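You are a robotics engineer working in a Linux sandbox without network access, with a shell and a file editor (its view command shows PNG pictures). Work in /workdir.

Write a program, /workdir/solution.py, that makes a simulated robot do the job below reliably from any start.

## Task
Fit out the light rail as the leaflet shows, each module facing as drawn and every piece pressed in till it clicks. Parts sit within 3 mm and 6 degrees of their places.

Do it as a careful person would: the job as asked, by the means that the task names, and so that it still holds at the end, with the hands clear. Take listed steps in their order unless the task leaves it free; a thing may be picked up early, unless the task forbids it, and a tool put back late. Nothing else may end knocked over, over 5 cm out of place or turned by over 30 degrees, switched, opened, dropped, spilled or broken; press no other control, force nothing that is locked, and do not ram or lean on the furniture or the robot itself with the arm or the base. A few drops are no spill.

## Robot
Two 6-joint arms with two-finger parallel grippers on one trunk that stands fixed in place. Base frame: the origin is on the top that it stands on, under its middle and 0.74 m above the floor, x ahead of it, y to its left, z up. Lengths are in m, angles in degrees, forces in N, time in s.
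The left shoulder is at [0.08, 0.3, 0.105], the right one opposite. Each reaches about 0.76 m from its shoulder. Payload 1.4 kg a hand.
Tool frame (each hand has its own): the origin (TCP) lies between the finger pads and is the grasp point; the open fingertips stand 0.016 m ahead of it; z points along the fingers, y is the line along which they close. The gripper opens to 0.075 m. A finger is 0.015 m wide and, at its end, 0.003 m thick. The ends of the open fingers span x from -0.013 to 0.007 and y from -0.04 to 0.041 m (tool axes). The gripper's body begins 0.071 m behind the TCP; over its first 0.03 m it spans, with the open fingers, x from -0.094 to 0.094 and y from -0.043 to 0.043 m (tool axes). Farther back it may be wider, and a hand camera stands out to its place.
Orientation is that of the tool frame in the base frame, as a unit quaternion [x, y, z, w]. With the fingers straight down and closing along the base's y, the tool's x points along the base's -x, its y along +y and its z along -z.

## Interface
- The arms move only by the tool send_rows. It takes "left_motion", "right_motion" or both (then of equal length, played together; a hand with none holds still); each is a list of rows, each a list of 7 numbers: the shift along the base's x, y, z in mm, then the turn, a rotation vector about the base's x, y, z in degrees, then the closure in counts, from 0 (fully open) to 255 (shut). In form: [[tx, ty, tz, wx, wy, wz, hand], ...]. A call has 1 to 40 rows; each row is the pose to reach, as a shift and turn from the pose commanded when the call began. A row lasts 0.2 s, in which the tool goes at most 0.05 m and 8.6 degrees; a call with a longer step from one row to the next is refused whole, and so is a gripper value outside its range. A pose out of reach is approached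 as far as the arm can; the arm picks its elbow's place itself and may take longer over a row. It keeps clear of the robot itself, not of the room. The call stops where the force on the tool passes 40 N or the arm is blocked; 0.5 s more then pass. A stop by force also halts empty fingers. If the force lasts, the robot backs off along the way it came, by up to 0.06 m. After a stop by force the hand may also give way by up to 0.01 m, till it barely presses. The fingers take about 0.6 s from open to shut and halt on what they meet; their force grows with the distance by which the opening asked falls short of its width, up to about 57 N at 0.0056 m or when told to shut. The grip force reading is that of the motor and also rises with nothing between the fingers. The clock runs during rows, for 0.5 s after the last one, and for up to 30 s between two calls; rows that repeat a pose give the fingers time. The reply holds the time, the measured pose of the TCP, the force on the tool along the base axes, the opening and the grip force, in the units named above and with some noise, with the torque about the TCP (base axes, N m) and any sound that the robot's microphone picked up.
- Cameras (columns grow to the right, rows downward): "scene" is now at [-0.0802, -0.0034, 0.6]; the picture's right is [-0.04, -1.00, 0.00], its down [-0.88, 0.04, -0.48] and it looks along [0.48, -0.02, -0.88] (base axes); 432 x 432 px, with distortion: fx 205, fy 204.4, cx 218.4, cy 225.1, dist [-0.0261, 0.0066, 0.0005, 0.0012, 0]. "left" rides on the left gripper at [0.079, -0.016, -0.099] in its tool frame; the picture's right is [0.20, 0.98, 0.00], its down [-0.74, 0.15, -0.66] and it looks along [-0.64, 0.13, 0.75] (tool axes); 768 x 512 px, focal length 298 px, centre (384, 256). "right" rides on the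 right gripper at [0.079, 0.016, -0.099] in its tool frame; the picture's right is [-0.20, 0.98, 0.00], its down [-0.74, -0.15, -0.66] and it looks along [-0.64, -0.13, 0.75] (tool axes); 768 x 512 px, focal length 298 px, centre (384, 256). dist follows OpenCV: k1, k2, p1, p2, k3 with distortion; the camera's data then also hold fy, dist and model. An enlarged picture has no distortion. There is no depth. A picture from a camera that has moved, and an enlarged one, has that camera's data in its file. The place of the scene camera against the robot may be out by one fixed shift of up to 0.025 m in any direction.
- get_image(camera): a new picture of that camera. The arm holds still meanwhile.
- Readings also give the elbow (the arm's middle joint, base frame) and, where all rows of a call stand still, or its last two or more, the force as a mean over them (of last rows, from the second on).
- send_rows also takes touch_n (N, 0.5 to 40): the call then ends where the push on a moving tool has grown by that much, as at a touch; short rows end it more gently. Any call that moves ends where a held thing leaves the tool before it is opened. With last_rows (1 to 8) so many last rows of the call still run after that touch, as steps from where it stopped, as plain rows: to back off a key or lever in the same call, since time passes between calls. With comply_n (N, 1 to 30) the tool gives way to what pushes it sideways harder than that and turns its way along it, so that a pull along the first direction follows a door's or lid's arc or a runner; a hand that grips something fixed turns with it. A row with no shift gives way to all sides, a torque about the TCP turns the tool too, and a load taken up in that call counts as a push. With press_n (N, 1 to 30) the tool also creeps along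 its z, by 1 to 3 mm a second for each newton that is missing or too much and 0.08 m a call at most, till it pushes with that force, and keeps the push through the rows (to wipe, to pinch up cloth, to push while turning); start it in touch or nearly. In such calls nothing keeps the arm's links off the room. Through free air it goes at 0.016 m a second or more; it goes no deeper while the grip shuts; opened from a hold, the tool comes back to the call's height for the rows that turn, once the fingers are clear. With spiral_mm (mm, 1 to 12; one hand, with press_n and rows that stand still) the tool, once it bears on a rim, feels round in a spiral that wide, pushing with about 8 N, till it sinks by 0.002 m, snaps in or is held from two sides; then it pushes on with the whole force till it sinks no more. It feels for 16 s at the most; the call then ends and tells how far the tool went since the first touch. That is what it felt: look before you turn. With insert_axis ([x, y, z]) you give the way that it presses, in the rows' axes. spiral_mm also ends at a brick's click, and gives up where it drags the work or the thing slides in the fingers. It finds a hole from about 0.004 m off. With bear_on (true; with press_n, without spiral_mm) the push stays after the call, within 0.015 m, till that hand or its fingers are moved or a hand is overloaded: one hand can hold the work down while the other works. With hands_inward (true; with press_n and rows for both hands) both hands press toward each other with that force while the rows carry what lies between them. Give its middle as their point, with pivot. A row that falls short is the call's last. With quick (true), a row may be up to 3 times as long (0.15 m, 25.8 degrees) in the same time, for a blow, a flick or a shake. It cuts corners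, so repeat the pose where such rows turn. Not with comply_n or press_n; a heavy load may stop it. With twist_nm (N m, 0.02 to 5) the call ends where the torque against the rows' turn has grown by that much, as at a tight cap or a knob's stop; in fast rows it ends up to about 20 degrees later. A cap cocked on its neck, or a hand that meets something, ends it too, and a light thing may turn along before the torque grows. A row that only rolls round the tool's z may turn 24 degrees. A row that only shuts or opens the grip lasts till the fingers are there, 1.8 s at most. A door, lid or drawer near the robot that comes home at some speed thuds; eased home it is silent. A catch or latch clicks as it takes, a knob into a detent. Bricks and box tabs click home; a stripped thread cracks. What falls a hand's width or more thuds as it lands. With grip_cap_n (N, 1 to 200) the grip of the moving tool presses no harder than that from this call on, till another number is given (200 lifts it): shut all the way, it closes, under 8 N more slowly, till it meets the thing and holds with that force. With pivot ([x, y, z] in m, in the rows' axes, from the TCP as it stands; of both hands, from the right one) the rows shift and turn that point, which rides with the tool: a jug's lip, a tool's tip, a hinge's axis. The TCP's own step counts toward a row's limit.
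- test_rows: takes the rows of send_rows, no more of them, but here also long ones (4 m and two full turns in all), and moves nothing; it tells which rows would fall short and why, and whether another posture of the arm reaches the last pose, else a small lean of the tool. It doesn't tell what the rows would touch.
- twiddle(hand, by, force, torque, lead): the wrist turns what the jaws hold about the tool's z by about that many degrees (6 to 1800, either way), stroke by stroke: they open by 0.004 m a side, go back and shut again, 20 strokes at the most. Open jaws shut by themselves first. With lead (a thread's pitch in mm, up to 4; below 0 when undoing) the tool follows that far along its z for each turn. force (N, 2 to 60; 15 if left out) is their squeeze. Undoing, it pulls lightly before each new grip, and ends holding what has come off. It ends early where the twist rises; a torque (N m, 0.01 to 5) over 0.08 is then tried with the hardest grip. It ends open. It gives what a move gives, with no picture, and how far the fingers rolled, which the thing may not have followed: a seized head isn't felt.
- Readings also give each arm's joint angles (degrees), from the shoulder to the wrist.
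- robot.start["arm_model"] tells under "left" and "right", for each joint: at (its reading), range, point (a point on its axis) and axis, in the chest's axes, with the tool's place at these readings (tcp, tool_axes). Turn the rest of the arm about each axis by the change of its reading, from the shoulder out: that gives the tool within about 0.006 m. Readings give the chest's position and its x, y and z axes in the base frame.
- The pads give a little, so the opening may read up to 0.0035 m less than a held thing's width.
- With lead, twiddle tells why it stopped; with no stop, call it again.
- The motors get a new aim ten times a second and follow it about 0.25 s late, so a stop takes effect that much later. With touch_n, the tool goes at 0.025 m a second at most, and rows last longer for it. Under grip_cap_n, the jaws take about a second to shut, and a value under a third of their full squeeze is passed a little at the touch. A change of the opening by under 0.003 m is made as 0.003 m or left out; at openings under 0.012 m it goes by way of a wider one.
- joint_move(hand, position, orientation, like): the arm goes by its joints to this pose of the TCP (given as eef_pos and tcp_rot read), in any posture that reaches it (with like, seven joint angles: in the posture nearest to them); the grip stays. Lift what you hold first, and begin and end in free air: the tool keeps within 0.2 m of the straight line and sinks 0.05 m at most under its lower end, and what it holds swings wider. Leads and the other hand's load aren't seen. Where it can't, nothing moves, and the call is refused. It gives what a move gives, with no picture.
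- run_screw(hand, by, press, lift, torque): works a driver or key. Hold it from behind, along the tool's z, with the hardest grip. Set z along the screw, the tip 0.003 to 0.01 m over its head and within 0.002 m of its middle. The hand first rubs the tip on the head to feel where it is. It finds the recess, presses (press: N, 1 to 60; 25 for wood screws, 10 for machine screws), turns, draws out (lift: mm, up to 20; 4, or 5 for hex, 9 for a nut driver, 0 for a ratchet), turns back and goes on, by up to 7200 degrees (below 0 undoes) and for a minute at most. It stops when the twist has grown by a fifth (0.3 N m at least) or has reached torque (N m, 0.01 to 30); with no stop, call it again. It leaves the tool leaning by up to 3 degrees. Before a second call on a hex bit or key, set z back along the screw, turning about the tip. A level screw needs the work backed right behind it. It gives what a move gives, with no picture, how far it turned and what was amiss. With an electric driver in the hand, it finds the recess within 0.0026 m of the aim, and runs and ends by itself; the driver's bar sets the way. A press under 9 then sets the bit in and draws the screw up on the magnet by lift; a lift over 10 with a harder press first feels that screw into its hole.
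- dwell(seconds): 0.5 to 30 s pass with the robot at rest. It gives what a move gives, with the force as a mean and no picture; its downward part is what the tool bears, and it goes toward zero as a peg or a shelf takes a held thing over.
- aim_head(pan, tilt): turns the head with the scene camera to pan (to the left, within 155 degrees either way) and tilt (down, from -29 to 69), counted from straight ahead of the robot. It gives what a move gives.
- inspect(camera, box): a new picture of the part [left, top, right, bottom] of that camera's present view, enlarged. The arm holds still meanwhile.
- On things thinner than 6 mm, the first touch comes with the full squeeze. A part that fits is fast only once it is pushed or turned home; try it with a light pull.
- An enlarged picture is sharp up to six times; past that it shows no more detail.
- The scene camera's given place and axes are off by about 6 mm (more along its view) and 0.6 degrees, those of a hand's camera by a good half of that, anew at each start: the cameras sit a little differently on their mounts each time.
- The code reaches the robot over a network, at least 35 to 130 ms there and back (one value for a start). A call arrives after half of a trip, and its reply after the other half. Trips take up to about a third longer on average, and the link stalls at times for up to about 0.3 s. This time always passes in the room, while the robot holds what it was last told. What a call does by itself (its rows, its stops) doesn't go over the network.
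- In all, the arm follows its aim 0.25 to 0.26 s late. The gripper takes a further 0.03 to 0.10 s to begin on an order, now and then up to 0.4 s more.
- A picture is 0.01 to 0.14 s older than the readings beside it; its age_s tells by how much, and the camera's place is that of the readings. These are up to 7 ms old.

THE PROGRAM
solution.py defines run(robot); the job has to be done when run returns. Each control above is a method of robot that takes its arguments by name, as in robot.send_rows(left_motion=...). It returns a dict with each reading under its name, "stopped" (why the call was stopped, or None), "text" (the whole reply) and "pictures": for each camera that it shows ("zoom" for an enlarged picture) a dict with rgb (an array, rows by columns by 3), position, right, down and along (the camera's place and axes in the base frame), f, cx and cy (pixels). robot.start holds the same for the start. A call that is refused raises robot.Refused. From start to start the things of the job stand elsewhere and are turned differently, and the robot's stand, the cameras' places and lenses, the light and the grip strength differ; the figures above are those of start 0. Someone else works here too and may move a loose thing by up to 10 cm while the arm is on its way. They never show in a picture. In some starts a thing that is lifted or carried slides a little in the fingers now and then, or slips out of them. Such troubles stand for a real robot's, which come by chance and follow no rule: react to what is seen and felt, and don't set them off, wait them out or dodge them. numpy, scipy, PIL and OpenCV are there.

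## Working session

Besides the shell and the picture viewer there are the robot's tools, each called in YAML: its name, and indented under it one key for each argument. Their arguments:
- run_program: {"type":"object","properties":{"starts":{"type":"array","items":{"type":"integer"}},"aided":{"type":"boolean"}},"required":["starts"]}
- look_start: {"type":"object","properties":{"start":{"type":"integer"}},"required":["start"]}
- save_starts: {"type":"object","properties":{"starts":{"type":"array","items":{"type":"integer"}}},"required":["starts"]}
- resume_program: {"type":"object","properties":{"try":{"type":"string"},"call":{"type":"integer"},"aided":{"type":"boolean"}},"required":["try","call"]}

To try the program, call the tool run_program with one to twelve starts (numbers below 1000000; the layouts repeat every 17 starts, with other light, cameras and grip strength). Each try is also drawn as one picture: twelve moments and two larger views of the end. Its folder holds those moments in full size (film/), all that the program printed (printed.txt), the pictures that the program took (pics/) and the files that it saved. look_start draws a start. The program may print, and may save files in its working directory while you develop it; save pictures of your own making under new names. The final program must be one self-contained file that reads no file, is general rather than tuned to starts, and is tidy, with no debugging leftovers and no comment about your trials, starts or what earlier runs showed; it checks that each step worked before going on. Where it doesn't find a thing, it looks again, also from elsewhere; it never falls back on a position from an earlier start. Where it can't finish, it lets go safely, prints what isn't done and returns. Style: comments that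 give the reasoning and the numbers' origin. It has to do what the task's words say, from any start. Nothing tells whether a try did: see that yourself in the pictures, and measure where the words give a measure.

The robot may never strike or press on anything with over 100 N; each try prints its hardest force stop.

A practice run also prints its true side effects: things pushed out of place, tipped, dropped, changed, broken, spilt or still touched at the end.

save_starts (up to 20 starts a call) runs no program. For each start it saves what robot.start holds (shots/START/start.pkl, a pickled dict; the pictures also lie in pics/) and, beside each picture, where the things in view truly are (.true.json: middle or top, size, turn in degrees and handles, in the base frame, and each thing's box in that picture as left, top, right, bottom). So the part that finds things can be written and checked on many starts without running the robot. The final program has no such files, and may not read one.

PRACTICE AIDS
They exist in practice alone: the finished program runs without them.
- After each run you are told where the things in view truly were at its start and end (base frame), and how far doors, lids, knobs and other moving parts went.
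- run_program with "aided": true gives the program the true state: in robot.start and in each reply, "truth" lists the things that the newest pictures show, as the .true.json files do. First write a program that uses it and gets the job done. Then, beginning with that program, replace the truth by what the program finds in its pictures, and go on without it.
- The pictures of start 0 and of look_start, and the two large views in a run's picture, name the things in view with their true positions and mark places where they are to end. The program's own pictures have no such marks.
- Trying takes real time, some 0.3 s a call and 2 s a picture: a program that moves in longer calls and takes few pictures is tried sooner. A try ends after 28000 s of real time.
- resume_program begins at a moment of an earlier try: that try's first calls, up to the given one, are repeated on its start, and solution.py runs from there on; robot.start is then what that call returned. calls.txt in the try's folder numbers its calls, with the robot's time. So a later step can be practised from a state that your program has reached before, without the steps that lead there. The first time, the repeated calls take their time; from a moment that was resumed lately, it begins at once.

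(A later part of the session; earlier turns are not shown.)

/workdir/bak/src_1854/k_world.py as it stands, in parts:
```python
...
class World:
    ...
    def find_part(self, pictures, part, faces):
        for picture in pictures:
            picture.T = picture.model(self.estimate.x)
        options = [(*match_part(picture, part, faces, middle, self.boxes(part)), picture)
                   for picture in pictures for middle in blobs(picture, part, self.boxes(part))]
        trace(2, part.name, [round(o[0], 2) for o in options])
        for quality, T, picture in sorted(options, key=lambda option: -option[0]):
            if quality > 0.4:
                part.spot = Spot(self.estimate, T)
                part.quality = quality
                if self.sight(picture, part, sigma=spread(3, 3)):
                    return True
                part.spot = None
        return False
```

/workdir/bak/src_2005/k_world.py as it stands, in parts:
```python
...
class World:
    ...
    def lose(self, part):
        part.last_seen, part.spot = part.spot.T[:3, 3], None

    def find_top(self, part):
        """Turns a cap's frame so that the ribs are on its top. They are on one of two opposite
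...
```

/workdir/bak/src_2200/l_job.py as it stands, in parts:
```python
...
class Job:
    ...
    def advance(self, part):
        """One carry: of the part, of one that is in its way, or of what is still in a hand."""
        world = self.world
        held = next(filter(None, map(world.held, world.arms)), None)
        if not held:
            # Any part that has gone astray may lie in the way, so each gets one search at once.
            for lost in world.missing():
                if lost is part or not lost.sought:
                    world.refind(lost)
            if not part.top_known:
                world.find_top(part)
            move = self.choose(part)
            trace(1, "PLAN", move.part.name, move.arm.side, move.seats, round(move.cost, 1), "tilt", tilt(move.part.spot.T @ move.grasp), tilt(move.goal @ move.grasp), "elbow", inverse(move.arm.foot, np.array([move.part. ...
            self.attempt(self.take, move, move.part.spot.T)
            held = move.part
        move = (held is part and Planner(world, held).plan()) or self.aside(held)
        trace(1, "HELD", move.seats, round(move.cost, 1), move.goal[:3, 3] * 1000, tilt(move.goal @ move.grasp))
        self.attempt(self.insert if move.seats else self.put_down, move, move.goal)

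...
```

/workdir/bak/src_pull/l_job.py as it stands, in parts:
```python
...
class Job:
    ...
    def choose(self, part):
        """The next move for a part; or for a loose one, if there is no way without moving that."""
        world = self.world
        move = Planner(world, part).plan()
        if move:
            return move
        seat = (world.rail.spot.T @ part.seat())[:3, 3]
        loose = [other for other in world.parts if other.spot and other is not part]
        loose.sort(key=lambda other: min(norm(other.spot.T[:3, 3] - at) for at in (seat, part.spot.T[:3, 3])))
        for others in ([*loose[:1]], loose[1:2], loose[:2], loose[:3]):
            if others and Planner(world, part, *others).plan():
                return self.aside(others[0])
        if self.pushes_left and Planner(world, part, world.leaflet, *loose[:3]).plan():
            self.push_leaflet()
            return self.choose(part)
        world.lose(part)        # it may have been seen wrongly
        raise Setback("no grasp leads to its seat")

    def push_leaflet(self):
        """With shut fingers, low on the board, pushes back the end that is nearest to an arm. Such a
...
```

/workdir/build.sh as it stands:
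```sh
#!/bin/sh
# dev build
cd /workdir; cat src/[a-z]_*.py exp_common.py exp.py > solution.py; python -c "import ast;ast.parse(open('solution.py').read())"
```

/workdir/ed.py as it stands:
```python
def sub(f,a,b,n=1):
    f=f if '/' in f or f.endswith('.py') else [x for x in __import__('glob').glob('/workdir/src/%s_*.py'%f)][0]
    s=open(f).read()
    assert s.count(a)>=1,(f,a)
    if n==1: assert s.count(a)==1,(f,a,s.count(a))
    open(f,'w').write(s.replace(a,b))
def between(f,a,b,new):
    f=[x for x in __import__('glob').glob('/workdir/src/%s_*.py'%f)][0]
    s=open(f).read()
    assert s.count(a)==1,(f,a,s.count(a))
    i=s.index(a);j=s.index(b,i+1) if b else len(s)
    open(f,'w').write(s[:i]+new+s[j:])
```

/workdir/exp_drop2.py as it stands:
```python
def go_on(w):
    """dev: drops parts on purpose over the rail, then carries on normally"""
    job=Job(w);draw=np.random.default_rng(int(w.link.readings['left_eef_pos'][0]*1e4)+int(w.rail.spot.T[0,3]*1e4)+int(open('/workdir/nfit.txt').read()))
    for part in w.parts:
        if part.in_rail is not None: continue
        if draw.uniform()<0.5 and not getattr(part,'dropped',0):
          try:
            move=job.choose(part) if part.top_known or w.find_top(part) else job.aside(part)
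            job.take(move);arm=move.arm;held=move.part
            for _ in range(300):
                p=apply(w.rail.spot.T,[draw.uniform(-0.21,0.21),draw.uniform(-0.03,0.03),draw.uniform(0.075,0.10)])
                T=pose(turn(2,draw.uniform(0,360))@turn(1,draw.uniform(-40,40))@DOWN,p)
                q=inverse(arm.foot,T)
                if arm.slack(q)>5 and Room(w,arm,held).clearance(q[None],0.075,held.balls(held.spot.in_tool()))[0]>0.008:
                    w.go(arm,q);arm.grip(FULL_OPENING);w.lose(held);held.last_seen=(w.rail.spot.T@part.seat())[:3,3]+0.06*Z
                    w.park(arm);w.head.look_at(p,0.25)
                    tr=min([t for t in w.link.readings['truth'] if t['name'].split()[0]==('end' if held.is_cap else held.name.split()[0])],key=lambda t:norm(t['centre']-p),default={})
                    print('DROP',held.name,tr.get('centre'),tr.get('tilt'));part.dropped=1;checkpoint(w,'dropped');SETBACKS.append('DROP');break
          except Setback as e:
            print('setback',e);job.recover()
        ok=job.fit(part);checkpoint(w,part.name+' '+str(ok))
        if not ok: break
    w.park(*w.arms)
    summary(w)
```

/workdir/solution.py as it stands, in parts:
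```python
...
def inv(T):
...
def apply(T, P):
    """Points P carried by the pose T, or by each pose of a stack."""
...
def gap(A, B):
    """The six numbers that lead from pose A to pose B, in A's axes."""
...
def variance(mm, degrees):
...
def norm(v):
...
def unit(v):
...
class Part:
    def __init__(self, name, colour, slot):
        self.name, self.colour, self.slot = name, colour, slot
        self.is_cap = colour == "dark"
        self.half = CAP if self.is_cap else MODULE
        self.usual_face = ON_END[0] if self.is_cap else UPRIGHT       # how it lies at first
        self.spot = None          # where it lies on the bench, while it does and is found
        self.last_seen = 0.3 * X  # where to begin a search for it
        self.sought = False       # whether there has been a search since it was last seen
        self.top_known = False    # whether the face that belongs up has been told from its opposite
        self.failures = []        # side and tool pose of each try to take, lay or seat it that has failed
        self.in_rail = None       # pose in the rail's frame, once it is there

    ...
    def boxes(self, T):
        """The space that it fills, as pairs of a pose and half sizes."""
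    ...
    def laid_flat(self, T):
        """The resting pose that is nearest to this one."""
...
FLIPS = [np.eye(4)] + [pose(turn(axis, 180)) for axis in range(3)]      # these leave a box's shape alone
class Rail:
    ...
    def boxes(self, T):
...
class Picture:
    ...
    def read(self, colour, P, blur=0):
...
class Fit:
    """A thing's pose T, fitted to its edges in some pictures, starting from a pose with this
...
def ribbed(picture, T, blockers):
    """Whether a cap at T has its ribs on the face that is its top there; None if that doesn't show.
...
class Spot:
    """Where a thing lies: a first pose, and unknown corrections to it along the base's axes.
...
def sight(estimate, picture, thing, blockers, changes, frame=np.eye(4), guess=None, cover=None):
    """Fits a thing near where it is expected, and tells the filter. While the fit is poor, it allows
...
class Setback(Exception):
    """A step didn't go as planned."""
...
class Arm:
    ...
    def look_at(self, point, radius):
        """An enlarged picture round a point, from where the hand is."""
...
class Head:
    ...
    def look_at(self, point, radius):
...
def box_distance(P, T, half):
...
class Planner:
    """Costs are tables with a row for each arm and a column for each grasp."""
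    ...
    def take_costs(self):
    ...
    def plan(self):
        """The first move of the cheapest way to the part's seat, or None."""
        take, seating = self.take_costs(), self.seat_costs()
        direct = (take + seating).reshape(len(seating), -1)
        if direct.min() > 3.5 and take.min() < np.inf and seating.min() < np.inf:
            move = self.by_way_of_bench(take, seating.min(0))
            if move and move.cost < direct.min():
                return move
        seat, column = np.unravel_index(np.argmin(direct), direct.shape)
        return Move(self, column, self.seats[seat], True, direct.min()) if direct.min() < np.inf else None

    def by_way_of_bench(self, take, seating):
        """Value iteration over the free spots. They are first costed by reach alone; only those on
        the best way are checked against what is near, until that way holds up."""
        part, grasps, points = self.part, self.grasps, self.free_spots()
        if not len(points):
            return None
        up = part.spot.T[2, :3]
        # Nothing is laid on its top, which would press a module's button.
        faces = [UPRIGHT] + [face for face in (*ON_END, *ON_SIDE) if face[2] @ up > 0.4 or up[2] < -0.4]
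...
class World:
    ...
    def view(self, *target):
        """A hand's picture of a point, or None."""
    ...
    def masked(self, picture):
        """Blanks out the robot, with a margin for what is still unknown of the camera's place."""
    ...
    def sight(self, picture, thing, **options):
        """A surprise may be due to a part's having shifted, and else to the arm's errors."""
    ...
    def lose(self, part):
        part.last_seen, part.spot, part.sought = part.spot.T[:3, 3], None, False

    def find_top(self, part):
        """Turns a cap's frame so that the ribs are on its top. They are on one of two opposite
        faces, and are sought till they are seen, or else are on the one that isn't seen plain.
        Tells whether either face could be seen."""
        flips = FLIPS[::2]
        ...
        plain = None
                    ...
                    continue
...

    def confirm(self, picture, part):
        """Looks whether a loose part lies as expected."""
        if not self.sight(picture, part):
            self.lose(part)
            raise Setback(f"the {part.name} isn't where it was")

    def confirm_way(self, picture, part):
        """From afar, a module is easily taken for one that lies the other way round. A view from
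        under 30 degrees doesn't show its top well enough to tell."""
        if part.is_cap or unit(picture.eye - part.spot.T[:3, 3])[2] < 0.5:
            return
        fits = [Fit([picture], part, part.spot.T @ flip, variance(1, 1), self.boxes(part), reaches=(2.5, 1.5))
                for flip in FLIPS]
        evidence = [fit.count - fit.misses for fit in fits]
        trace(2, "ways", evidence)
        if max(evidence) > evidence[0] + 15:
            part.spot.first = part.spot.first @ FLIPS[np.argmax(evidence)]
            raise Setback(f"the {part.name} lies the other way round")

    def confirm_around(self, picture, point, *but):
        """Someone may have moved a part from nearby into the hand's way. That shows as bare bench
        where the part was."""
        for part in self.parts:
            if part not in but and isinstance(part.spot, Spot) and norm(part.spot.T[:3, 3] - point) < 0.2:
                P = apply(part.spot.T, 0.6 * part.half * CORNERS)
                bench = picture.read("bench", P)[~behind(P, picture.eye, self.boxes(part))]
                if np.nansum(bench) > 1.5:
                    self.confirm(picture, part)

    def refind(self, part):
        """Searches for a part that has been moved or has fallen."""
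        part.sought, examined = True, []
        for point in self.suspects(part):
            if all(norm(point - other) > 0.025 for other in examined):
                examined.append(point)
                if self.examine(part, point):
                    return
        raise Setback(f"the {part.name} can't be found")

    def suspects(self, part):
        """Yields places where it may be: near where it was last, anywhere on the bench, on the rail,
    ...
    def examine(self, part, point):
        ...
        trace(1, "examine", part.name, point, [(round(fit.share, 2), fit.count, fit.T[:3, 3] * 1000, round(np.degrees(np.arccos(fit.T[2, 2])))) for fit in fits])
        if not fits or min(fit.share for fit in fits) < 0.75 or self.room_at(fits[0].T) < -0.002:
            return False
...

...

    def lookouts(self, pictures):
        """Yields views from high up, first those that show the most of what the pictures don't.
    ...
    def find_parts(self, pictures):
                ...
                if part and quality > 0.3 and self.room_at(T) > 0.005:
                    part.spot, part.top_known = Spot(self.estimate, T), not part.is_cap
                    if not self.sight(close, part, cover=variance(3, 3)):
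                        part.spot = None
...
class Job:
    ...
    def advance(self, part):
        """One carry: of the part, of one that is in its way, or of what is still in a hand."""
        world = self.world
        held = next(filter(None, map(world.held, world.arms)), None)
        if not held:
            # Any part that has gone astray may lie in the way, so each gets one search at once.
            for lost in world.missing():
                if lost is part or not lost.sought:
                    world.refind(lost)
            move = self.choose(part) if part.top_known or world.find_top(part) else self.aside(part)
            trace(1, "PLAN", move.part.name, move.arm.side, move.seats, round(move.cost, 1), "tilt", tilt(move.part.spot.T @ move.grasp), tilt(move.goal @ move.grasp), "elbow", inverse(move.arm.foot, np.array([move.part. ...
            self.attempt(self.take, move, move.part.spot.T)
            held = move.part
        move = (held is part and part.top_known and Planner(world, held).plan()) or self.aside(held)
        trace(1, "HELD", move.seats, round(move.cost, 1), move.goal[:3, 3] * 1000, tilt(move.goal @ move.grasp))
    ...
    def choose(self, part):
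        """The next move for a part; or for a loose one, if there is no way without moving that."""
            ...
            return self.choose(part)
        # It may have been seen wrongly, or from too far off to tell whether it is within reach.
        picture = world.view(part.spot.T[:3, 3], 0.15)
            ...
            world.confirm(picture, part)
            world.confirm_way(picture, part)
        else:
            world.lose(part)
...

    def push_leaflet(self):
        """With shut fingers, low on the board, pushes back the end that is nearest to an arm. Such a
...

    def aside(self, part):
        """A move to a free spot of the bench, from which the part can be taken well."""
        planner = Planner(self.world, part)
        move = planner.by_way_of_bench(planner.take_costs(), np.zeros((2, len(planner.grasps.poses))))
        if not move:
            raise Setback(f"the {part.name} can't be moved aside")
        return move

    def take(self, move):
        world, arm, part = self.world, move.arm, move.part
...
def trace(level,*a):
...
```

```bash
cd /workdir && for s in 88 90 91; do echo "#### $s"; grep -E "^(DROP|examine|fallen|==|  @|  unseen|.*(module|cap): )" runs/038_start$s/log.txt | sed -e 's/np.float64//g' -e 's/array//g' | cut -c1-210; done
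```

```text
#### 88
== survey call 61 clock 99 real 59
DROP feed module [0.292, 0.227, 0.032] 110
== dropped call 77 clock 130 real 73
examine feed module [0.3  0.25 0.01] [((0.96), 51, ([294.16, 222.21,  31.01]), 110), ((1.0), 44, ([294.42, 222.39,  30.38]), 110)]
fallen [0.00 -12.58 0.00 | -19.97 0.00 19.71]
== feed module True call 143 clock 215 real 127
== green module True call 178 clock 262 real 154
DROP red module [0.435, 0.4, 0.029] 90
== dropped call 194 clock 286 real 167
examine red module [0.46 0.41 0.01] [((0.96), 71, ([440.77, 392.09,  29.55]), 90), ((0.94), 62, ([440.32, 392.14,  28.88]), 90)]
fallen [0.07 0.00 0.00 | -0.00 -0.01 -0.25]
== red module True call 252 clock 367 real 213
DROP white module [0.376, 0.317, 0.031] 53
== dropped call 268 clock 396 real 227
examine white module [0.39 0.33 0.01] [((1.0), 88, ([381.64, 309.98,  29.17]), 54), ((1.0), 51, ([382.01, 309.89,  28.04]), 53)]
fallen [0.00 -10.16 0.00 | 36.87 -0.00 16.97]
== white module True call 325 clock 475 real 276
== yellow module True call 353 clock 512 real 299
DROP purple module [0.499, 0.289, 0.02] 90
== dropped call 369 clock 539 real 313
examine purple module [0.51 0.29 0.01] [((0.88), 110, ([501.52, 285.9 ,  18.85]), 91), ((0.73), 54, ([502.29, 285.41,  19.04]), 87)]
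examine purple module [0.27 0.15 0.04] [((0.0), 0, ([306.46, 196.38,  35.16]), 96), ((0.0), 0, ([306.46, 196.38,  35.16]), 96)]
examine purple module [0.24 0.12 0.04] [((0.0), 0, ([307.3 , 159.74,  30.12]), 75), ((0.0), 0, ([307.3 , 159.74,  30.12]), 75)]
examine purple module [0.54 0.3  0.01] [((0.96), 64, ([501.75, 286.  ,  18.75]), 91), ((0.89), 55, ([502.23, 287.36,  20.09]), 96)]
fallen [0.00 0.12 0.00 | 5.52 -0.00 2.84]
== purple module True call 495 clock 757 real 435
DROP first end cap [0.4, 0.2, 0.016] 0
== dropped call 513 clock 784 real 451
examine first end cap [0.41 0.2  0.01] [((0.96), 52, ([403.8 , 195.06,  13.75]), 179), ((0.85), 46, ([403.04, 195.7 ,  14.56]), 177)]
fallen [0.00 0.00 0.21 | 0.34 0.69 -0.00]
== first end cap True call 571 clock 857 real 494
== second end cap True call 625 clock 945 real 545
#### 90
== survey call 64 clock 97 real 59
== feed module True call 100 clock 144 real 89
== green module True call 129 clock 187 real 115
== red module True call 161 clock 224 real 141
DROP white module [0.195, 0.088, 0.032] 10
== dropped call 176 clock 248 real 152
  unseen rail 190
  unseen rail 195
examine white module [0.66 0.8  0.01] [((0.24), 18, ([671.16, 785.46,  51.14]), 73), ((0.33), 18, ([674.67, 790.27,  57.79]), 66)]
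  unseen rail 201
  unseen rail 204
examine white module [0.33 0.67 0.01] [((0.41), 30, ([305.1 , 682.97,  68.82]), 86), ((0.27), 18, ([308.71, 681.58,  66.98]), 101)]
examine white module [0.17 0.07 0.04] [((0.9), 57, ([182.86,  90.43,  27.25]), 12), ((0.47), 42, ([178.4 ,  95.01,  30.41]), 39)]
examine white module [0.22 0.11 0.04] [((1.0), 73, ([182.21,  90.33,  27.27]), 10), ((0.99), 69, ([182.7 ,  90.35,  27.06]), 10)]
fallen [0.00 0.00 16.00 | -9.66 -3.71 0.00]
== white module True call 251 clock 338 real 209
DROP yellow module [0.243, 0.119, 0.035] 30
== dropped call 272 clock 372 real 224
examine yellow module [0.26 0.12 0.01] [((0.99), 134, ([231.88, 122.16,  30.66]), 30), ((0.96), 130, ([231.95, 122.04,  30.87]), 30)]
fallen [0.00 0.00 17.86 | -29.08 8.36 -0.00]
== yellow module True call 316 clock 429 real 260
DROP purple module [0.278, -0.016, 0.015] 170
== dropped call 335 clock 465 real 277
  unseen rail 340
examine purple module [ 0.27 -0.02  0.01] [((0.73), 48, ([263.04, -13.87,  17.62]), 170), ((0.95), 70, ([265.91, -14.51,  17.14]), 169)]
examine purple module [0.19 0.08 0.04] [((0.0), 0, ([243.99, 132.24,  41.46]), 92), ((0.0), 0, ([243.99, 132.24,  41.46]), 92)]
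examine purple module [0.16 0.05 0.04] [((0.0), 0, ([198.65,  92.87,  28.49]), 88), ((0.0), 0, ([198.65,  92.87,  28.49]), 88)]
  @call 406
purple module: the purple module can't be found
examine purple module [ 0.27 -0.02  0.01] [((1.0), 66, ([264.75, -14.99,  16.7 ]), 169), ((0.93), 69, ([265.9 , -14.52,  17.05]), 170)]
fallen [0.00 0.00 -8.26 | 0.79 -9.53 -0.00]
  unseen purple module 433
  unseen purple module 443
  @call 443
purple module: the purple module isn't where it was
  unseen rail 448
  unseen rail 451
examine purple module [ 0.22 -0.02  0.01] [((0.9), 60, ([209.93, -15.73,  30.03]), 90), ((0.99), 73, ([210.5 , -16.23,  29.69]), 90)]
fallen [0.32 0.00 0.00 | -0.00 0.30 0.05]
  unseen purple module 456
  @call 456
purple module: the purple module isn't where it was
examine purple module [ 0.22 -0.02  0.01] [((0.65), 48, ([209.44, -17.28,  30.29]), 90), ((0.97), 65, ([208.44, -16.97,  28.92]), 90)]
examine purple module [0.15 0.05 0.04] [((0.27), 18, ([205.06,   1.81,  45.09]), 58), ((0.03), 1, ([204.48,  -0.78,  44.48]), 65)]
examine purple module [0.19 0.08 0.04] [((0.0), 0, ([206.4 , 149.34,  37.15]), 103), ((0.0), 0, ([206.4 , 149.34,  37.15]), 103)]
  @call 526
purple module: the purple module can't be found
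examine purple module [ 0.22 -0.02  0.01] [((0.96), 70, ([208.85, -17.26,  29.45]), 90), ((0.81), 95, ([208.75, -17.16,  29.3 ]), 90)]
fallen [0.53 0.00 0.00 | -0.00 0.12 0.64]
== purple module True call 581 clock 953 real 525
DROP first end cap [0.345, 0.22, 0.045] 90
== dropped call 603 clock 992 real 543
examine first end cap [0.37 0.22 0.01] []
examine first end cap [0.34 0.23 0.04] [((0.6), 29, ([334.02, 219.8 ,  44.79]), 96), ((0.93), 40, ([334.17, 218.36,  42.55]), 90)]
examine first end cap [0.4  0.29 0.04] [((0.79), 15, ([401.27, 291.39,  24.44]), 22), ((0.65), 17, ([400.08, 290.99,  31.55]), 25)]
examine first end cap [0.37 0.26 0.04] [((0.5), 11, ([390.45, 286.56,  24.36]), 90), ((0.29), 7, ([389.21, 289.15,  25.42]), 92)]
examine first end cap [0.44 0.33 0.04] [(0.0, 0, ([414.68, 300.37,  11.66]), 91), (0.0, 0, ([413.37, 301.49,  10.88]), 91)]
examine first end cap [0.16 0.05 0.04] [((0.08), 1, ([197.71,  94.36,  23.93]), 33), ((0.38), 5, ([194.94,  92.75,  23.74]), 29)]
examine first end cap [0.31 0.2  0.04] [((0.94), 45, ([333.87, 219.27,  42.3 ]), 91), ((0.58), 26, ([333.74, 219.94,  45.01]), 103)]
examine first end cap [0.28 0.17 0.04] [((0.7), 21, ([332.77, 217.31,  45.17]), 166), ((0.55), 21, ([329.83, 220.11,  45.3 ]), 173)]
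examine first end cap [0.25 0.14 0.04] [((0.36), 5, ([281.7 , 171.03,  17.48]), 173), ((0.2), 1, ([281.83, 169.11,  16.64]), 173)]
examine first end cap [0.2  0.09 0.04] [((0.55), 17, ([193.82, 109.07,  24.68]), 91), ((0.21), 7, ([197.03, 108.09,  25.38]), 89)]
  unseen rail 681
examine first end cap [0.02 0.24 0.01] [(0.0, 0, ([ 35.62, 237.56,  28.33]), 128), ((0.95), 21, ([ 35.5 , 237.57,  28.4 ]), 128)]
examine first end cap [ 0.01 -0.25  0.01] []
  unseen rail 705
  unseen rail 709
examine first end cap [ 0.01 -0.4   0.01] [((0.0), 0, ([  33.49, -370.38,   48.93]), 80), (0.0, 0, ([  35.6 , -370.37,   48.82]), 81)]
examine first end cap [0.02 0.19 0.01] [((1.0), 18, ([ 49.36, 231.43,  48.76]), 109), ((0.0), 0, ([ 52.18, 231.75,  47.86]), 101)]
examine first end cap [0.35 0.19 0.01] []
  @call 734
first end cap: the first end cap can't be found
examine first end cap [0.37 0.22 0.01] []
  unseen rail 749
examine first end cap [0.   0.23 0.01] [((1.0), 16, ([ 28.48, 250.2 ,  24.63]), 86), ((1.0), 18, ([ 25.14, 249.96,  23.93]), 79)]
  unseen first end cap 755
  unseen rail 761
  unseen rail 764
examine first end cap [0.58 0.12 0.01] [((0.0), 0, ([618.19,  64.44,  52.51]), 101), (0.0, 0, ([618.19,  64.46,  52.52]), 101)]
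examine first end cap [0.34 0.23 0.04] [((0.96), 43, ([334.18, 218.69,  43.2 ]), 90), ((0.96), 48, ([333.52, 218.73,  43.19]), 89)]
fallen [-31.34 0.00 0.00 | -0.00 -0.73 0.04]
  unseen first end cap 783
  unseen first end cap 787
== first end cap True call 831 clock 1416 real 759
== second end cap True call 902 clock 1524 real 820
#### 91
== survey call 88 clock 162 real 91
== feed module True call 117 clock 205 real 115
DROP green module [0.146, -0.24, 0.015] 170
== dropped call 137 clock 246 real 136
examine green module [ 0.14 -0.23  0.01] [((1.0), 48, ([ 137.15, -240.55,   18.88]), 170), ((0.98), 61, ([ 137.55, -240.07,   18.98]), 170)]
fallen [0.00 0.00 -6.07 | 0.71 -10.12 0.00]
  unseen green module 182
  @call 182
green module: the green module isn't where it was
examine green module [0.13 0.07 0.01] [((1.0), 74, ([126.65,  68.22,  28.83]), 91), ((0.83), 101, ([126.58,  66.97,  29.28]), 90)]
fallen [-0.86 0.00 0.00 | 0.00 0.62 -0.36]
  @call 204
green module: the right arm stopped: stopped in row 32 (right hand): the held thing left the tool; the commanded pose is now the measured one
  unseen rail 221
examine green module [ 0.24 -0.58  0.01] [((0.95), 123, ([ 250.44, -578.64,   16.05]), 0), ((0.92), 116, ([ 252.37, -575.97,   13.4 ]), 0)]
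fallen [0.00 0.00 3.85 | 0.59 0.72 -0.00]
== green module True call 259 clock 448 real 243
== red module True call 289 clock 484 real 265
DROP white module [0.195, -0.253, 0.027] 27
== dropped call 305 clock 512 real 279
examine white module [ 0.19 -0.26  0.01] [((0.96), 91, ([ 190.68, -254.61,   23.9 ]), 27), ((1.0), 86, ([ 189.69, -254.3 ,   24.14]), 27)]
fallen [0.00 0.00 11.05 | -0.42 -26.76 -0.00]
== white module True call 344 clock 559 real 315
== yellow module True call 377 clock 600 real 342
DROP purple module [0.312, -0.263, 0.028] 30
== dropped call 393 clock 625 real 355
examine purple module [ 0.32 -0.26  0.01] [((0.99), 128, ([ 304.49, -262.23,   24.96]), 30), ((1.0), 135, ([ 304.75, -262.8 ,   24.67]), 30)]
fallen [0.00 0.00 11.34 | -0.05 30.05 0.00]
== purple module True call 429 clock 667 real 385
  @call 449
first end cap: the right arm stopped: stopped in row 25 (right hand): the held thing left the tool; the commanded pose is now the measured one
  unseen rail 465
  unseen rail 468
examine first end cap [ 0.01 -0.27  0.01] [((0.14), 1, ([  31.22, -289.32,   53.32]), 14), ((0.0), 0, ([  30.18, -288.65,   53.04]), 14)]
  unseen rail 474
examine first end cap [ 0.43 -0.22  0.01] [((0.0), 0, ([ 393.78, -158.13,   26.  ]), 158), ((0.0), 0, ([ 393.79, -158.13,   26.02]), 158)]
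examine first end cap [ 0.43 -0.17  0.01] [((0.0), 0, ([ 387.25, -116.82,   49.04]), 66), (0.0, 0, ([ 387.22, -116.82,   49.03]), 66)]
  unseen rail 485
  unseen rail 488
examine first end cap [ 0.32 -0.57  0.01] [((1.0), 54, ([ 312.91, -569.47,   21.29]), 89), ((1.0), 54, ([ 315.49, -568.84,   19.41]), 89)]
fallen [0.00 -5.31 0.00 | 0.36 0.00 1.69]
== first end cap True call 547 clock 849 real 502
  unseen second end cap 558
== second end cap True call 600 clock 928 real 550
```

```bash
cd /workdir && cat fv.py | head -20; grep -B3 -A1 "unseen purple" runs/038_start90/log.txt | cut -c1-200 | head -40; python fv.py f038 3 0.4 - runs/038_start90/fail_{433,443,456}_* runs/038_start91/fail_{182,558}_* runs/038_start90/fail_783_*
```

```text
# python fv.py out cols scale x0,y0,x1,y1 files... (crop in original pixels of 2x fail pictures)
import sys,cv2,os
out,cols,scale,c=sys.argv[1:5];fs=[]
for f in sys.argv[5:]:
    im=cv2.imread(f)
    if c!='-': x0,y0,x1,y1=[2*int(v) for v in c.split(',')];im=im[y0:y1,x0:x1]
    im=(255*(im/255.)**0.75).astype('uint8');n='/tmp/'+f.split('start')[-1].replace('/fail','').replace('.jpg','')[:14]+'.png';cv2.imwrite(n,im);fs.append(n)
os.system('python /workdir/montage.py /workdir/v/%s.png %s %s '%(out,cols,scale)+' '.join(fs))
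sight purple module False 0.46 18 moved [1.35 -0.57 0.58 | -0.13 0.08 0.14] sig [0.98 0.74 0.78 | 0.55 0.66 0.57]
sight purple module False 0.54 21 moved [1.42 -0.58 1.81 | -0.14 -2.63 0.14] sig [4.35 0.74 4.31 | 0.55 8.50 0.57]
sight purple module False 0.51 20 moved [1.39 -0.57 0.88 | -0.03 -0.30 0.22] sig [9.95 0.74 9.93 | 0.55 28.29 0.57]
  unseen purple module 433
put 1.8444156748075176 [0.72 -1.33 1.84 | 0.00 0.00 0.00]
--
sight purple module False 0.27 37 moved [-15.02 6.62 -29.41 | -1.10 3.88 1.16] sig [7.06 8.68 7.13 | 2.38 1.22 1.70]
sight purple module False 0.34 46 moved [-7.53 2.30 -52.50 | -25.75 1.27 0.55] sig [7.06 12.14 11.08 | 11.56 1.22 1.70]
sight purple module False 0.35 48 moved [-7.68 2.12 -51.61 | -26.72 0.62 0.26] sig [10.71 15.36 12.87 | 11.65 1.76 2.61]
  unseen purple module 443
  @call 443
--
sight purple module False 0.53 72 moved [0.87 0.80 -1.64 | -2.04 -1.14 -0.00] sig [1.78 1.88 1.72 | 0.99 0.69 0.57]
sight purple module False 0.55 74 moved [0.92 0.94 -2.50 | -3.00 -1.03 -0.03] sig [1.78 8.69 8.66 | 11.36 0.69 0.57]
sight purple module False 0.43 57 moved [0.24 0.63 -0.77 | -1.27 -0.91 0.23] sig [10.32 12.10 11.12 | 11.46 1.83 1.65]
  unseen purple module 456
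  @call 456
```

View /workdir/v/f038.png

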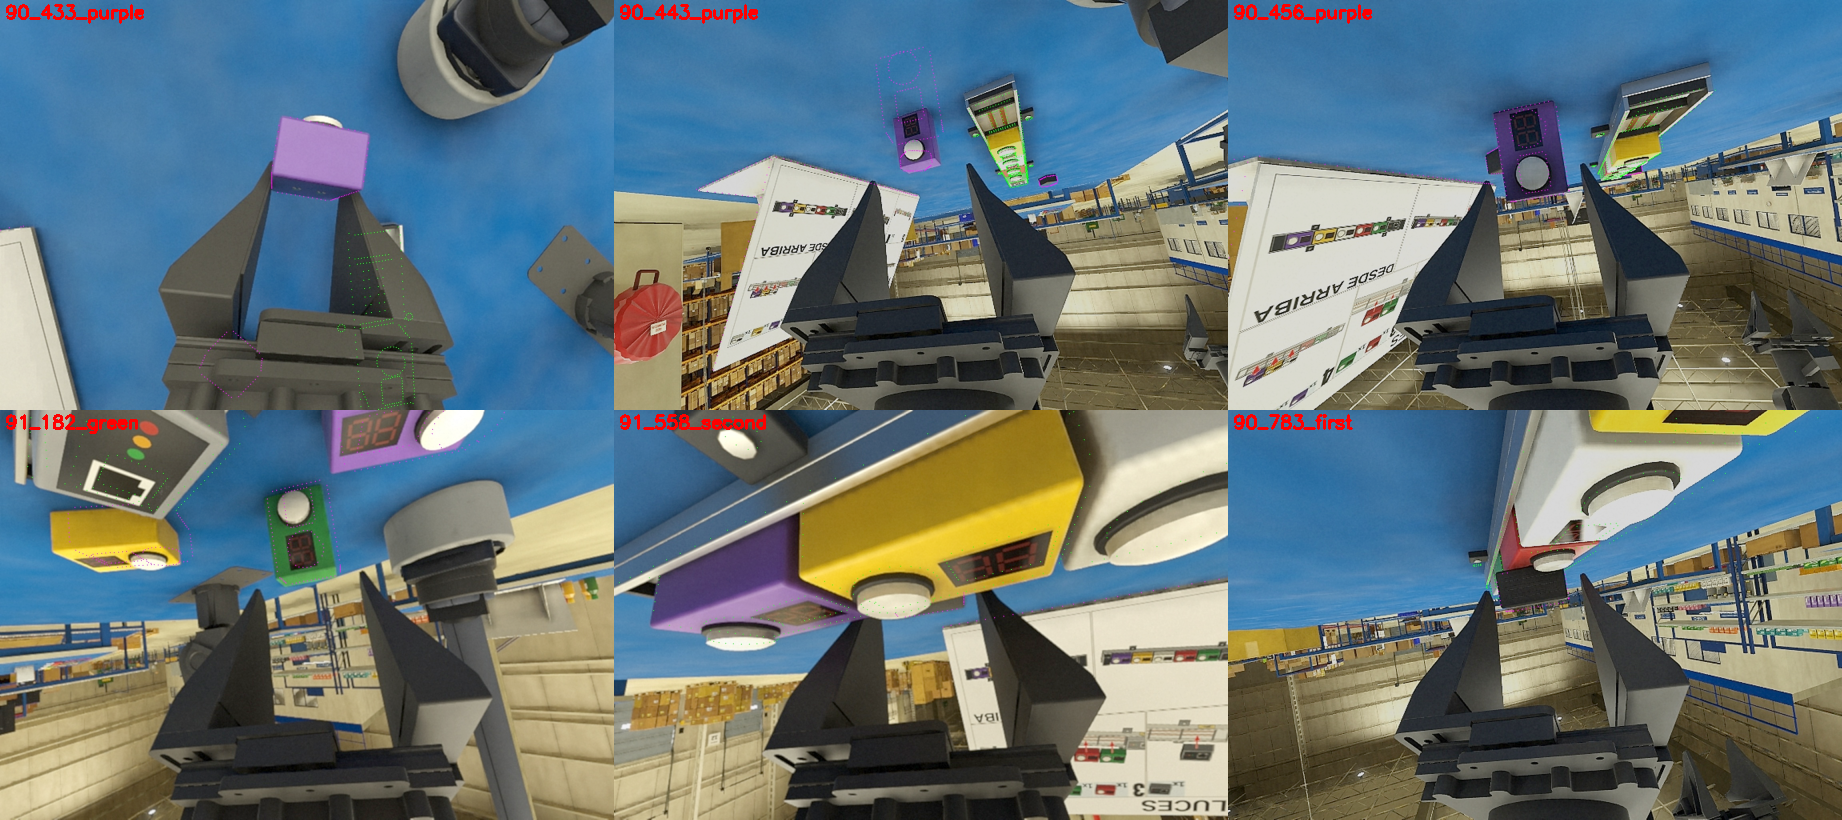

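```bash
cd /workdir && cat > /tmp/c.py <<'EOF'
import cv2,numpy as np,glob
def s(f,pts):
    im=cv2.imread(glob.glob('/workdir/runs/'+f)[0])[...,::-1]
    for n,(x,y) in pts.items():
        x,y=int(x/0.4),int(y/0.4);r,g,b=np.median(im[y-4:y+5,x-4:x+5].reshape(-1,3),0)
        print(n,r,g,b,round((r-g)/(r+30),2),round((b-g)/(b+30),2))
s('038_start90/fail_433*',{'top':(320,150),'under':(300,185),'under2':(345,187),'bench':(200,100),'finger':(365,250)})
s('038_start90/fail_456*',{'face':(1502-1228,130),'face2':(1552-1228,150),'face3':(1512-1228,190),'cap':(1490-1228,160),'shadow':(1560-1228,100),'finger':(1620-1228,220),'disp':(1525-1228,130)})
s('038_start91/fail_558*',{'side':(720-614,560-410),'end':(665-614,590-410),'yellow':(900-614,520-410),'wall':(850-614,470-410),'foot':(760-614,430-410)})
EOF
python /tmp/c.py; cat ev.sh
```

```text
top 156.0 114.0 186.0 0.23 0.33
under 28.0 38.0 71.0 -0.17 0.33
under2 82.0 50.0 112.0 0.29 0.44
bench 44.0 96.0 144.0 -0.7 0.28
finger 33.0 35.0 34.0 -0.03 -0.02
face 50.0 34.0 87.0 0.2 0.45
face2 36.0 28.0 70.0 0.12 0.42
face3 20.0 18.0 43.0 0.04 0.34
cap 26.0 29.0 30.0 -0.05 0.02
shadow 29.0 66.0 110.0 -0.63 0.31
finger 11.0 19.0 30.0 -0.2 0.18
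disp 8.0 12.0 21.0 -0.11 0.18
side 54.0 39.0 78.0 0.18 0.36
end 52.0 41.0 83.0 0.13 0.37
yellow 137.0 104.0 12.0 0.2 -2.19
wall 43.0 58.0 75.0 -0.21 0.16
foot 62.0 61.0 54.0 0.01 -0.08
#!/bin/sh
# ev.sh tag : evaluates all cases on two cores
export OMP_NUM_THREADS=1; cd /workdir; set -- $1 $(ls cases | sed 's/.pkl//'); t=$1; shift; a=""; b=""; for n in "$@"; do c="$a $n"; a=$b; b=$c; done
python caseeval.py ${t}_a $a & python caseeval.py ${t}_b $b; wait
```

```bash
cd /workdir && cat > /tmp/e2.py <<'EOF'
exec(open('/workdir/ed.py').read())
sub('b','''        self.top_known = False    # whether the face that belongs up has been told from its opposite
''','''        self.way_known = False    # whether its top has been seen well enough to tell which way round it is
''')
sub('k','''        part.last_seen, part.spot, part.sought = part.spot.T[:3, 3], None, False
''','''        part.last_seen, part.spot = part.spot.T[:3, 3], None
        part.sought = part.way_known = False
''')
between('k','    def find_top(self, part):','    def confirm_around(','''    def confirm(self, picture, part):
        """Looks whether a loose part lies as expected, or flipped if that may be."""
        first = part.spot.first
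        for flip in FLIPS[:1 if part.way_known or part.is_cap else 4]:
            part.spot.first = first @ flip
            if self.sight(picture, part):
                return
        self.lose(part)
        raise Setback(f"the {part.name} isn't where it was")

    def close_up(self, part, top, facing, cone):
        """An enlarged picture of a part from about this way, or None."""
        picture = self.view(apply(top, part.half * Z), 0.15, facing, cone) if facing[2] > -0.3 else None
        if picture:
            self.confirm(picture, part)
            return self.masked(picture.camera.look_at(part.spot.T[:3, 3], norm(part.half) + 0.008))

    def find_display(self, part):
        """Turns a module's frame to agree with what its top shows. Tells whether that was clear.
        If the face taken for its top is plain, the opposite one is looked at."""
        for _ in range(2):
            close = self.close_up(part, part.spot.T, part.spot.T[:3, 2], 50)
            if close is None:
                return False
            fits = [Fit([close], part, part.spot.T @ flip, variance(1, 1), self.boxes(part)) for flip in FLIPS]
            evidence = np.array([fit.count - fit.misses for fit in fits])
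            trace(1, "ways", evidence, round(unit(apply(inv(part.spot.T), close.eye))[2], 2), round(norm(close.eye - part.spot.T[:3, 3]), 2))
            part.spot.first = part.spot.first @ FLIPS[np.argmax(evidence)]
            if (evidence > evidence.max() - 20).sum() == 1:       # the top has some 60 edge points
                return True
        return False

    def find_ribs(self, part):
        """Turns a cap's frame so that the ribs are on its top. They are on one of two opposite
        faces, and are sought till they are seen, or else are on the one that isn't seen plain.
        Tells whether either face could be seen."""
        sides = [(flip, unit((part.spot.T @ flip)[:3, :3] @ (Z + s * X))) for flip in FLIPS[::2] for s in (-0.8, 0.8)]
        plain = None
        for flip, facing in sorted(sides, key=lambda side: -side[1][2]):
            close = None if flip is plain else self.close_up(part, part.spot.T @ flip, facing, 28)
            verdict = close and ribbed(close, part.spot.T @ flip, self.boxes(part))
            if verdict:
                part.spot.first = part.spot.first @ flip
                return True
            plain = plain if verdict is None else flip
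        if plain is not None:
            part.spot.first = part.spot.first @ plain @ FLIPS[2]
        return plain is not None

''')
between('k','''        if not fits or min(fit.share''','    def lookouts(','''        agreeing = sum(fit.count for fit in fits)
        if agreeing < max(60, 2.5 * sum(fit.misses for fit in fits)):
            return False
        T = max(fits, key=lambda fit: fit.count - fit.misses).T
        # Its height is less sure than its tilt, and away from other things it can only be on the bench.
        room, off = self.room_at(T), gap(part.laid_flat(T), T)
        level = norm(off[3:]) < np.radians(5) and norm(off[:3]) < (0.005 if room < 0.03 else 0.015)
        trace(1, "fallen", level, off)
        part.spot = Spot(self.estimate, part.laid_flat(T) if level else T, 10, 5, level)
        if room < -0.002 or not any([self.sight(picture, part, guess=fit.T, cover=variance(1.5, 2))
                                     for picture, fit in zip(pictures, fits)]):
            part.spot = None
        return part.spot is not None

    def room_at(self, T):
        """How far a pose's origin is from the nearest known thing."""
        return min(box_distance(T[:3, 3], *box) for box in self.boxes())

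''')
sub('k','''                    part.spot, part.top_known = Spot(self.estimate, T), not part.is_cap
''','''                    part.spot = Spot(self.estimate, T)
''')
sub('i','''        """The first move of the cheapest way to the part's seat, or None."""
        take''','''        """The first move of the cheapest way to the part's seat, or None. If its top couldn't be
        seen where it lies, it has to go elsewhere first."""
        if not self.part.way_known:
            return self.aside()
        take''')
sub('i','''    def by_way_of_bench(self''','''    def aside(self):
        """A move to a free spot of the bench, from which the part can be taken well; or None."""
        return self.by_way_of_bench(self.take_costs(), np.zeros((2, len(self.grasps.poses))))

    def by_way_of_bench(self''')
sub('l','''            move = self.choose(part) if part.top_known or world.find_top(part) else self.aside(part)
''','''            move = self.choose(part)
''')
sub('l','''(held is part and part.top_known and Planner''','''(held is part and Planner''')
sub('l','''        world = self.world
        move = Planner(world, part).plan()
''','''        world = self.world
        if not part.way_known:
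            part.way_known = world.find_ribs(part) if part.is_cap else world.find_display(part)
        move = Planner(world, part).plan()
''')
between('l','        # It may have been seen wrongly','    def push_leaflet','''        world.lose(part)            # it may have been seen wrongly
        raise Setback("no grasp leads to its seat")

''')
between('l','    def aside(self, part):','    def take(','''    def aside(self, part):
        move = Planner(self.world, part).aside()
        if not move:
            raise Setback(f"the {part.name} can't be moved aside")
        return move

''')
sub('l','''        world.confirm_way(picture, part)
''','')
sub('exp_drop2.py','job.choose(part) if part.top_known or w.find_top(part) else job.aside(part)','job.choose(part)')
EOF
python /tmp/e2.py && grep -n "top_known\|confirm_way\|find_top" src/*.py; ./build.sh; cat exp_drop2.py >> solution.py
```

```text
(no output)
```

run_program:
  starts: [92,93,95,96]
  aided: true

```text
start 92: the program ran to its end; ended at 1408 s after 1014 calls; force stops 0; side effects: none; picture: runs/039_start92/film.png
truly, at the start (base frame, m): feed module middle [0.377, 0.07, 0.013], turned -37.0 degrees; green light module middle [0.119, -0.053, 0.016], turned 170.0 degrees; red light module middle [0.082, -0.456, 0.016], turned -164.0 degrees; white light module middle [0.162, 0.126, 0.016], turned 167.0 degrees; yellow light module middle [0.233, -0.612, 0.016], turned 68.0 degrees; purple light module middle [0.002, -0.596, 0.016], turned 141.0 degrees; end cap middle [0.306, -0.291, 0.011], turned 109.0 degrees; end cap middle [0.402, -0.116, 0.011], turned 115.0 degrees
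truly, at the end (base frame, m): feed module middle [0.215, -0.405, 0.021], turned 90.0 degrees; green light module middle [0.215, -0.343, 0.024], turned 90.0 degrees; red light module middle [0.215, -0.281, 0.024], turned 90.0 degrees; white light module middle [0.215, -0.219, 0.024], turned 90.0 degrees; yellow light module middle [0.215, -0.157, 0.024], turned 90.0 degrees; purple light module middle [0.322, 0.297, 0.029], turned -3.0 degrees; end cap middle [0.306, -0.291, 0.011], turned 109.0 degrees; end cap middle [0.402, -0.116, 0.011], turned 115.0 degrees
NOT DONE {'DROP': 4} real 819

start 93: the program ran to its end; ended at 909 s after 624 calls; force stops 0; side effects: none; picture: runs/039_start93/film.png
truly, at the start (base frame, m): feed module middle [0.175, 0.062, 0.013], turned -19.0 degrees; green light module middle [0.382, 0.015, 0.016], turned -122.0 degrees; red light module middle [0.46, 0.418, 0.016], turned -138.0 degrees; white light module middle [0.438, 0.225, 0.016], turned 101.0 degrees; yellow light module middle [0.675, 0.348, 0.016], turned 93.0 degrees; purple light module middle [0.284, 0.317, 0.016], turned -77.0 degrees; end cap middle [0.544, 0.288, 0.011], turned 117.0 degrees; end cap middle [0.565, 0.2, 0.011], turned 90.0 degrees; light rail leaflet middle [0.634, -0.018, 0.133], turned -138.0 degrees
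truly, at the end (base frame, m): feed module middle [0.488, 0.368, 0.021], turned -135.0 degrees; green light module middle [0.444, 0.324, 0.024], turned -135.0 degrees; red light module middle [0.401, 0.28, 0.024], turned -135.0 degrees; white light module middle [0.357, 0.236, 0.024], turned -135.0 degrees; yellow light module middle [0.313, 0.192, 0.024], turned -135.0 degrees; purple light module middle [0.269, 0.149, 0.024], turned -135.0 degrees; end cap middle [0.238, 0.117, 0.023], turned -135.0 degrees; end cap middle [0.519, 0.399, 0.023], turned -134.0 degrees
DONE {'DROP': 2} real 498

start 95: the program ran to its end; ended at 983 s after 621 calls; force stops 1, the hardest at 40 N; side effects: none; picture: runs/039_start95/film.png
truly, at the start (base frame, m): feed module middle [0.188, -0.633, 0.013], turned -72.0 degrees; green light module middle [0.346, -0.623, 0.016], turned -26.0 degrees; red light module middle [0.376, -0.205, 0.016], turned -92.0 degrees; white light module middle [0.184, -0.366, 0.016], turned 92.0 degrees; yellow light module middle [0.312, 0.091, 0.016], turned 138.0 degrees; purple light module middle [0.223, 0.154, 0.016], turned -103.0 degrees; end cap middle [0.409, -0.063, 0.011], turned -121.0 degrees; end cap middle [0.372, -0.324, 0.011], turned -158.0 degrees; light rail leaflet middle [0.592, -0.27, 0.133], turned -86.0 degrees
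truly, at the end (base frame, m): feed module middle [0.235, -0.045, 0.021], turned -90.0 degrees; green light module middle [0.235, -0.107, 0.024], turned -90.0 degrees; red light module middle [0.235, -0.169, 0.024], turned -90.0 degrees; white light module middle [0.235, -0.231, 0.024], turned -90.0 degrees; yellow light module middle [0.235, -0.293, 0.024], turned -90.0 degrees; purple light module middle [0.235, -0.355, 0.024], turned -90.0 degrees; end cap middle [0.235, -0.001, 0.023], turned 90.0 degrees; end cap middle [0.235, -0.399, 0.023], turned -90.0 degrees
DONE {'DROP': 4, 'the right arm stopped: stopped in row 4 (righ': 1} real 507

start 96: the program ran to its end; ended at 480 s after 314 calls; force stops 0; side effects: none; picture: runs/039_start96/film.png
truly, at the start (base frame, m): feed module middle [0.321, -0.093, 0.013], turned -8.0 degrees; red light module middle [0.296, -0.003, 0.016], turned 62.0 degrees; white light module middle [0.384, -0.011, 0.016], turned 9.0 degrees; yellow light module middle [0.168, 0.037, 0.016], turned -88.0 degrees; purple light module middle [0.325, 0.092, 0.016], turned 89.0 degrees; end cap middle [0.413, 0.145, 0.011], turned -29.0 degrees; end cap middle [0.355, -0.468, 0.011], turned 124.0 degrees; light rail leaflet middle [0.581, -0.015, 0.133], turned -85.0 degrees
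truly, at the end (base frame, m): feed module middle [0.235, 0.055, 0.021], turned -90.0 degrees; green light module middle [0.235, -0.007, 0.024], turned -90.0 degrees; red light module middle [0.13, -0.193, 0.02], turned 49.0 degrees; white light module middle [0.384, -0.011, 0.016], turned 9.0 degrees; yellow light module middle [0.168, 0.037, 0.016], turned -88.0 degrees; purple light module middle [0.325, 0.092, 0.016], turned 89.0 degrees; end cap middle [0.413, 0.145, 0.011], turned -29.0 degrees; end cap middle [0.355, -0.468, 0.011], turned 124.0 degrees
NOT DONE {'DROP': 1, 'the left arm stopped: out of reach': 30} real 272
```

```bash
cd /workdir && cat > lg.sh <<'EOF'
#!/bin/sh
# lg.sh RUN_START [from-pattern] : condensed log
sed -e 's/np.float64//g' -e 's/array//g' runs/$1/log.txt | grep -E "^(DROP|examine|fallen|==|  @|  unseen [^r]|.*(module|cap): |PLAN|HELD|ways|push|RESYNC)" | sed -n "/${2:-.}/,\$p" | cut -c1-${3:-170}
EOF
chmod +x lg.sh; ./lg.sh 039_start92 "== yellow" | head -40; echo; ./lg.sh 039_start96 "== green" 260| head -20; grep -h "^ways" runs/039*/log.txt | cut -c6- | tr '\n' ';'
```

```text
== yellow module True call 498 clock 759 real 412
ways [122  62  62   3] 0.97 0.19
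DROP purple module [0.314, -0.159, 0.015] 170
== dropped call 523 clock 812 real 433
examine purple module [ 0.31 -0.16  0.01] [((1.0), 74, ([ 298.26, -161.45,   17.41]), 170), ((0.74), 55, ([ 298.57, -161.83,   16.57]), 169)]
fallen False [0.00 0.00 -4.41 | -0.30 -9.89 0.00]
  unseen purple module 531
PLAN purple module right False 4.2 tilt 39 -52 elbow [151. 103.]
HELD False 3.4 [250.   70.   30.3] -54
PLAN purple module left False 2.1 tilt 5 5 elbow [108. 117.]
HELD False 2.0 [310. 310.  29.] 5
PLAN purple module left False 2.0 tilt 5 5 elbow [117. 117.]
HELD False 2.0 [310. 310.  29.] 5
PLAN purple module left False 2.0 tilt 5 5 elbow [117. 117.]
HELD False 2.0 [310. 310.  29.] 5
PLAN purple module left False 2.0 tilt 5 5 elbow [117. 117.]
HELD False 2.0 [310. 310.  29.] 6
PLAN purple module left False 2.0 tilt 5 5 elbow [117. 117.]
HELD False 2.0 [310. 310.  29.] 5
PLAN purple module left False 2.0 tilt 5 5 elbow [117. 117.]
HELD False 2.0 [310. 310.  29.] 5
PLAN purple module left False 2.0 tilt 5 5 elbow [117. 117.]
HELD False 2.0 [310. 310.  29.] 5
PLAN purple module left False 2.0 tilt 5 5 elbow [117. 117.]
HELD False 2.0 [310. 310.  29.] 5
PLAN purple module left False 2.0 tilt 5 5 elbow [117. 117.]
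HELD False 2.0 [310. 310.  29.] 5
PLAN purple module left False 2.0 tilt 5 5 elbow [117. 117.]
HELD False 2.0 [310. 310.  29.] 5
PLAN purple module left False 2.0 tilt 5 5 elbow [117. 117.]
HELD False 2.0 [310. 310.  29.] 5
PLAN purple module left False 2.0 tilt 5 5 elbow [117. 117.]
HELD False 2.0 [310. 310.  29.] 5
PLAN purple module left False 2.0 tilt 5 5 elbow [117. 117.]
HELD False 2.0 [310. 310.  29.] 5
PLAN purple module left False 2.0 tilt 5 5 elbow [117. 117.]
HELD False 2.0 [310. 310.  29.] 5
PLAN purple module left False 2.0 tilt 5 5 elbow [117. 117.]
HELD False 2.0 [310. 310.  29.] 6
PLAN purple module left False 2.0 tilt 5 5 elbow [117. 117.]

== green module True call 146 clock 227 real 135
ways [127  70  70  12] 0.85 0.18
DROP red module [0.13, -0.193, 0.02] 90
== dropped call 174 clock 275 real 157
examine red module [ 0.13 -0.18  0.01] [((1.0), 54, ([ 118.23, -189.4 ,   21.68]), 90), ((0.94), 49, ([ 117.26, -189.39,   21.05]), 91)]
fallen True [0.00 -1.68 0.00 | -0.26 -0.00 -0.41]
PLAN red module left False 5.0 tilt 55 55 elbow [105. 145.]
  @call 190
red module: the left arm stopped: out of reach
PLAN red module left False 6.4 tilt 50 50 elbow [101. 143.]
  @call 194
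red module: the left arm stopped: out of reach
ways [60 12 93 60] -0.71 0.19
PLAN red module left False 12.3 tilt 55 55 elbow [106. 102.]
  @call 205
red module: the left arm stopped: out of reach
PLAN red module left False 13.5 tilt 48 48 elbow [103.  89.]
  @call 209
red module: the left arm stopped: out of reach
PLAN red module left False 14.9 tilt 50 50 elbow [101.  96.]
[128  60  60  60] 1.0 0.19;[104  36  36  34] 0.97 0.18;[119  60  60   6] 0.99 0.2;[121  60  60   0] 1.0 0.19;[113  68  68   7] 0.78 0.2;[106  74  74  30] 0.88 0.19;[ 36  74  74 101] 0.88 0.2;[129  74  74  16] 0.98 0.19;[122  62  62   3] 0.97 0.19;[130  74  74  62] 0.9 0.17;[124  68  68   9] 0.98 0.19;[135  74  74  12] 0.96 0.18;[122  72  72   9] 0.98 0.18;[112  68  68  19] 0.94 0.18;[130  74  74  26] 0.9 0.19;[135  74  74  17] 0.98 0.18;[98 48 48 -2] 0.84 0.19;[128  60  60  60] 0.99 0.18;[96 62 62 42] 0.76 0.19;[133  72  72  15] 0.98 0.19;[133  72  72  15] 0.92 0.18;[131  74  74  16] 0.98 0.19;[109  48  48  -7] 0.99 0.18;[97 60 60 19] 0.99 0.19;[134  74  74  13] 0.93 0.19;[134  74  74  21] 0.92 0.19;[142  74  74  74] 0.9 0.18;[119  59  59   4] 0.99 0.18;[127  70  70  12] 0.85 0.18;[60 12 93 60] -0.71 0.19;
```

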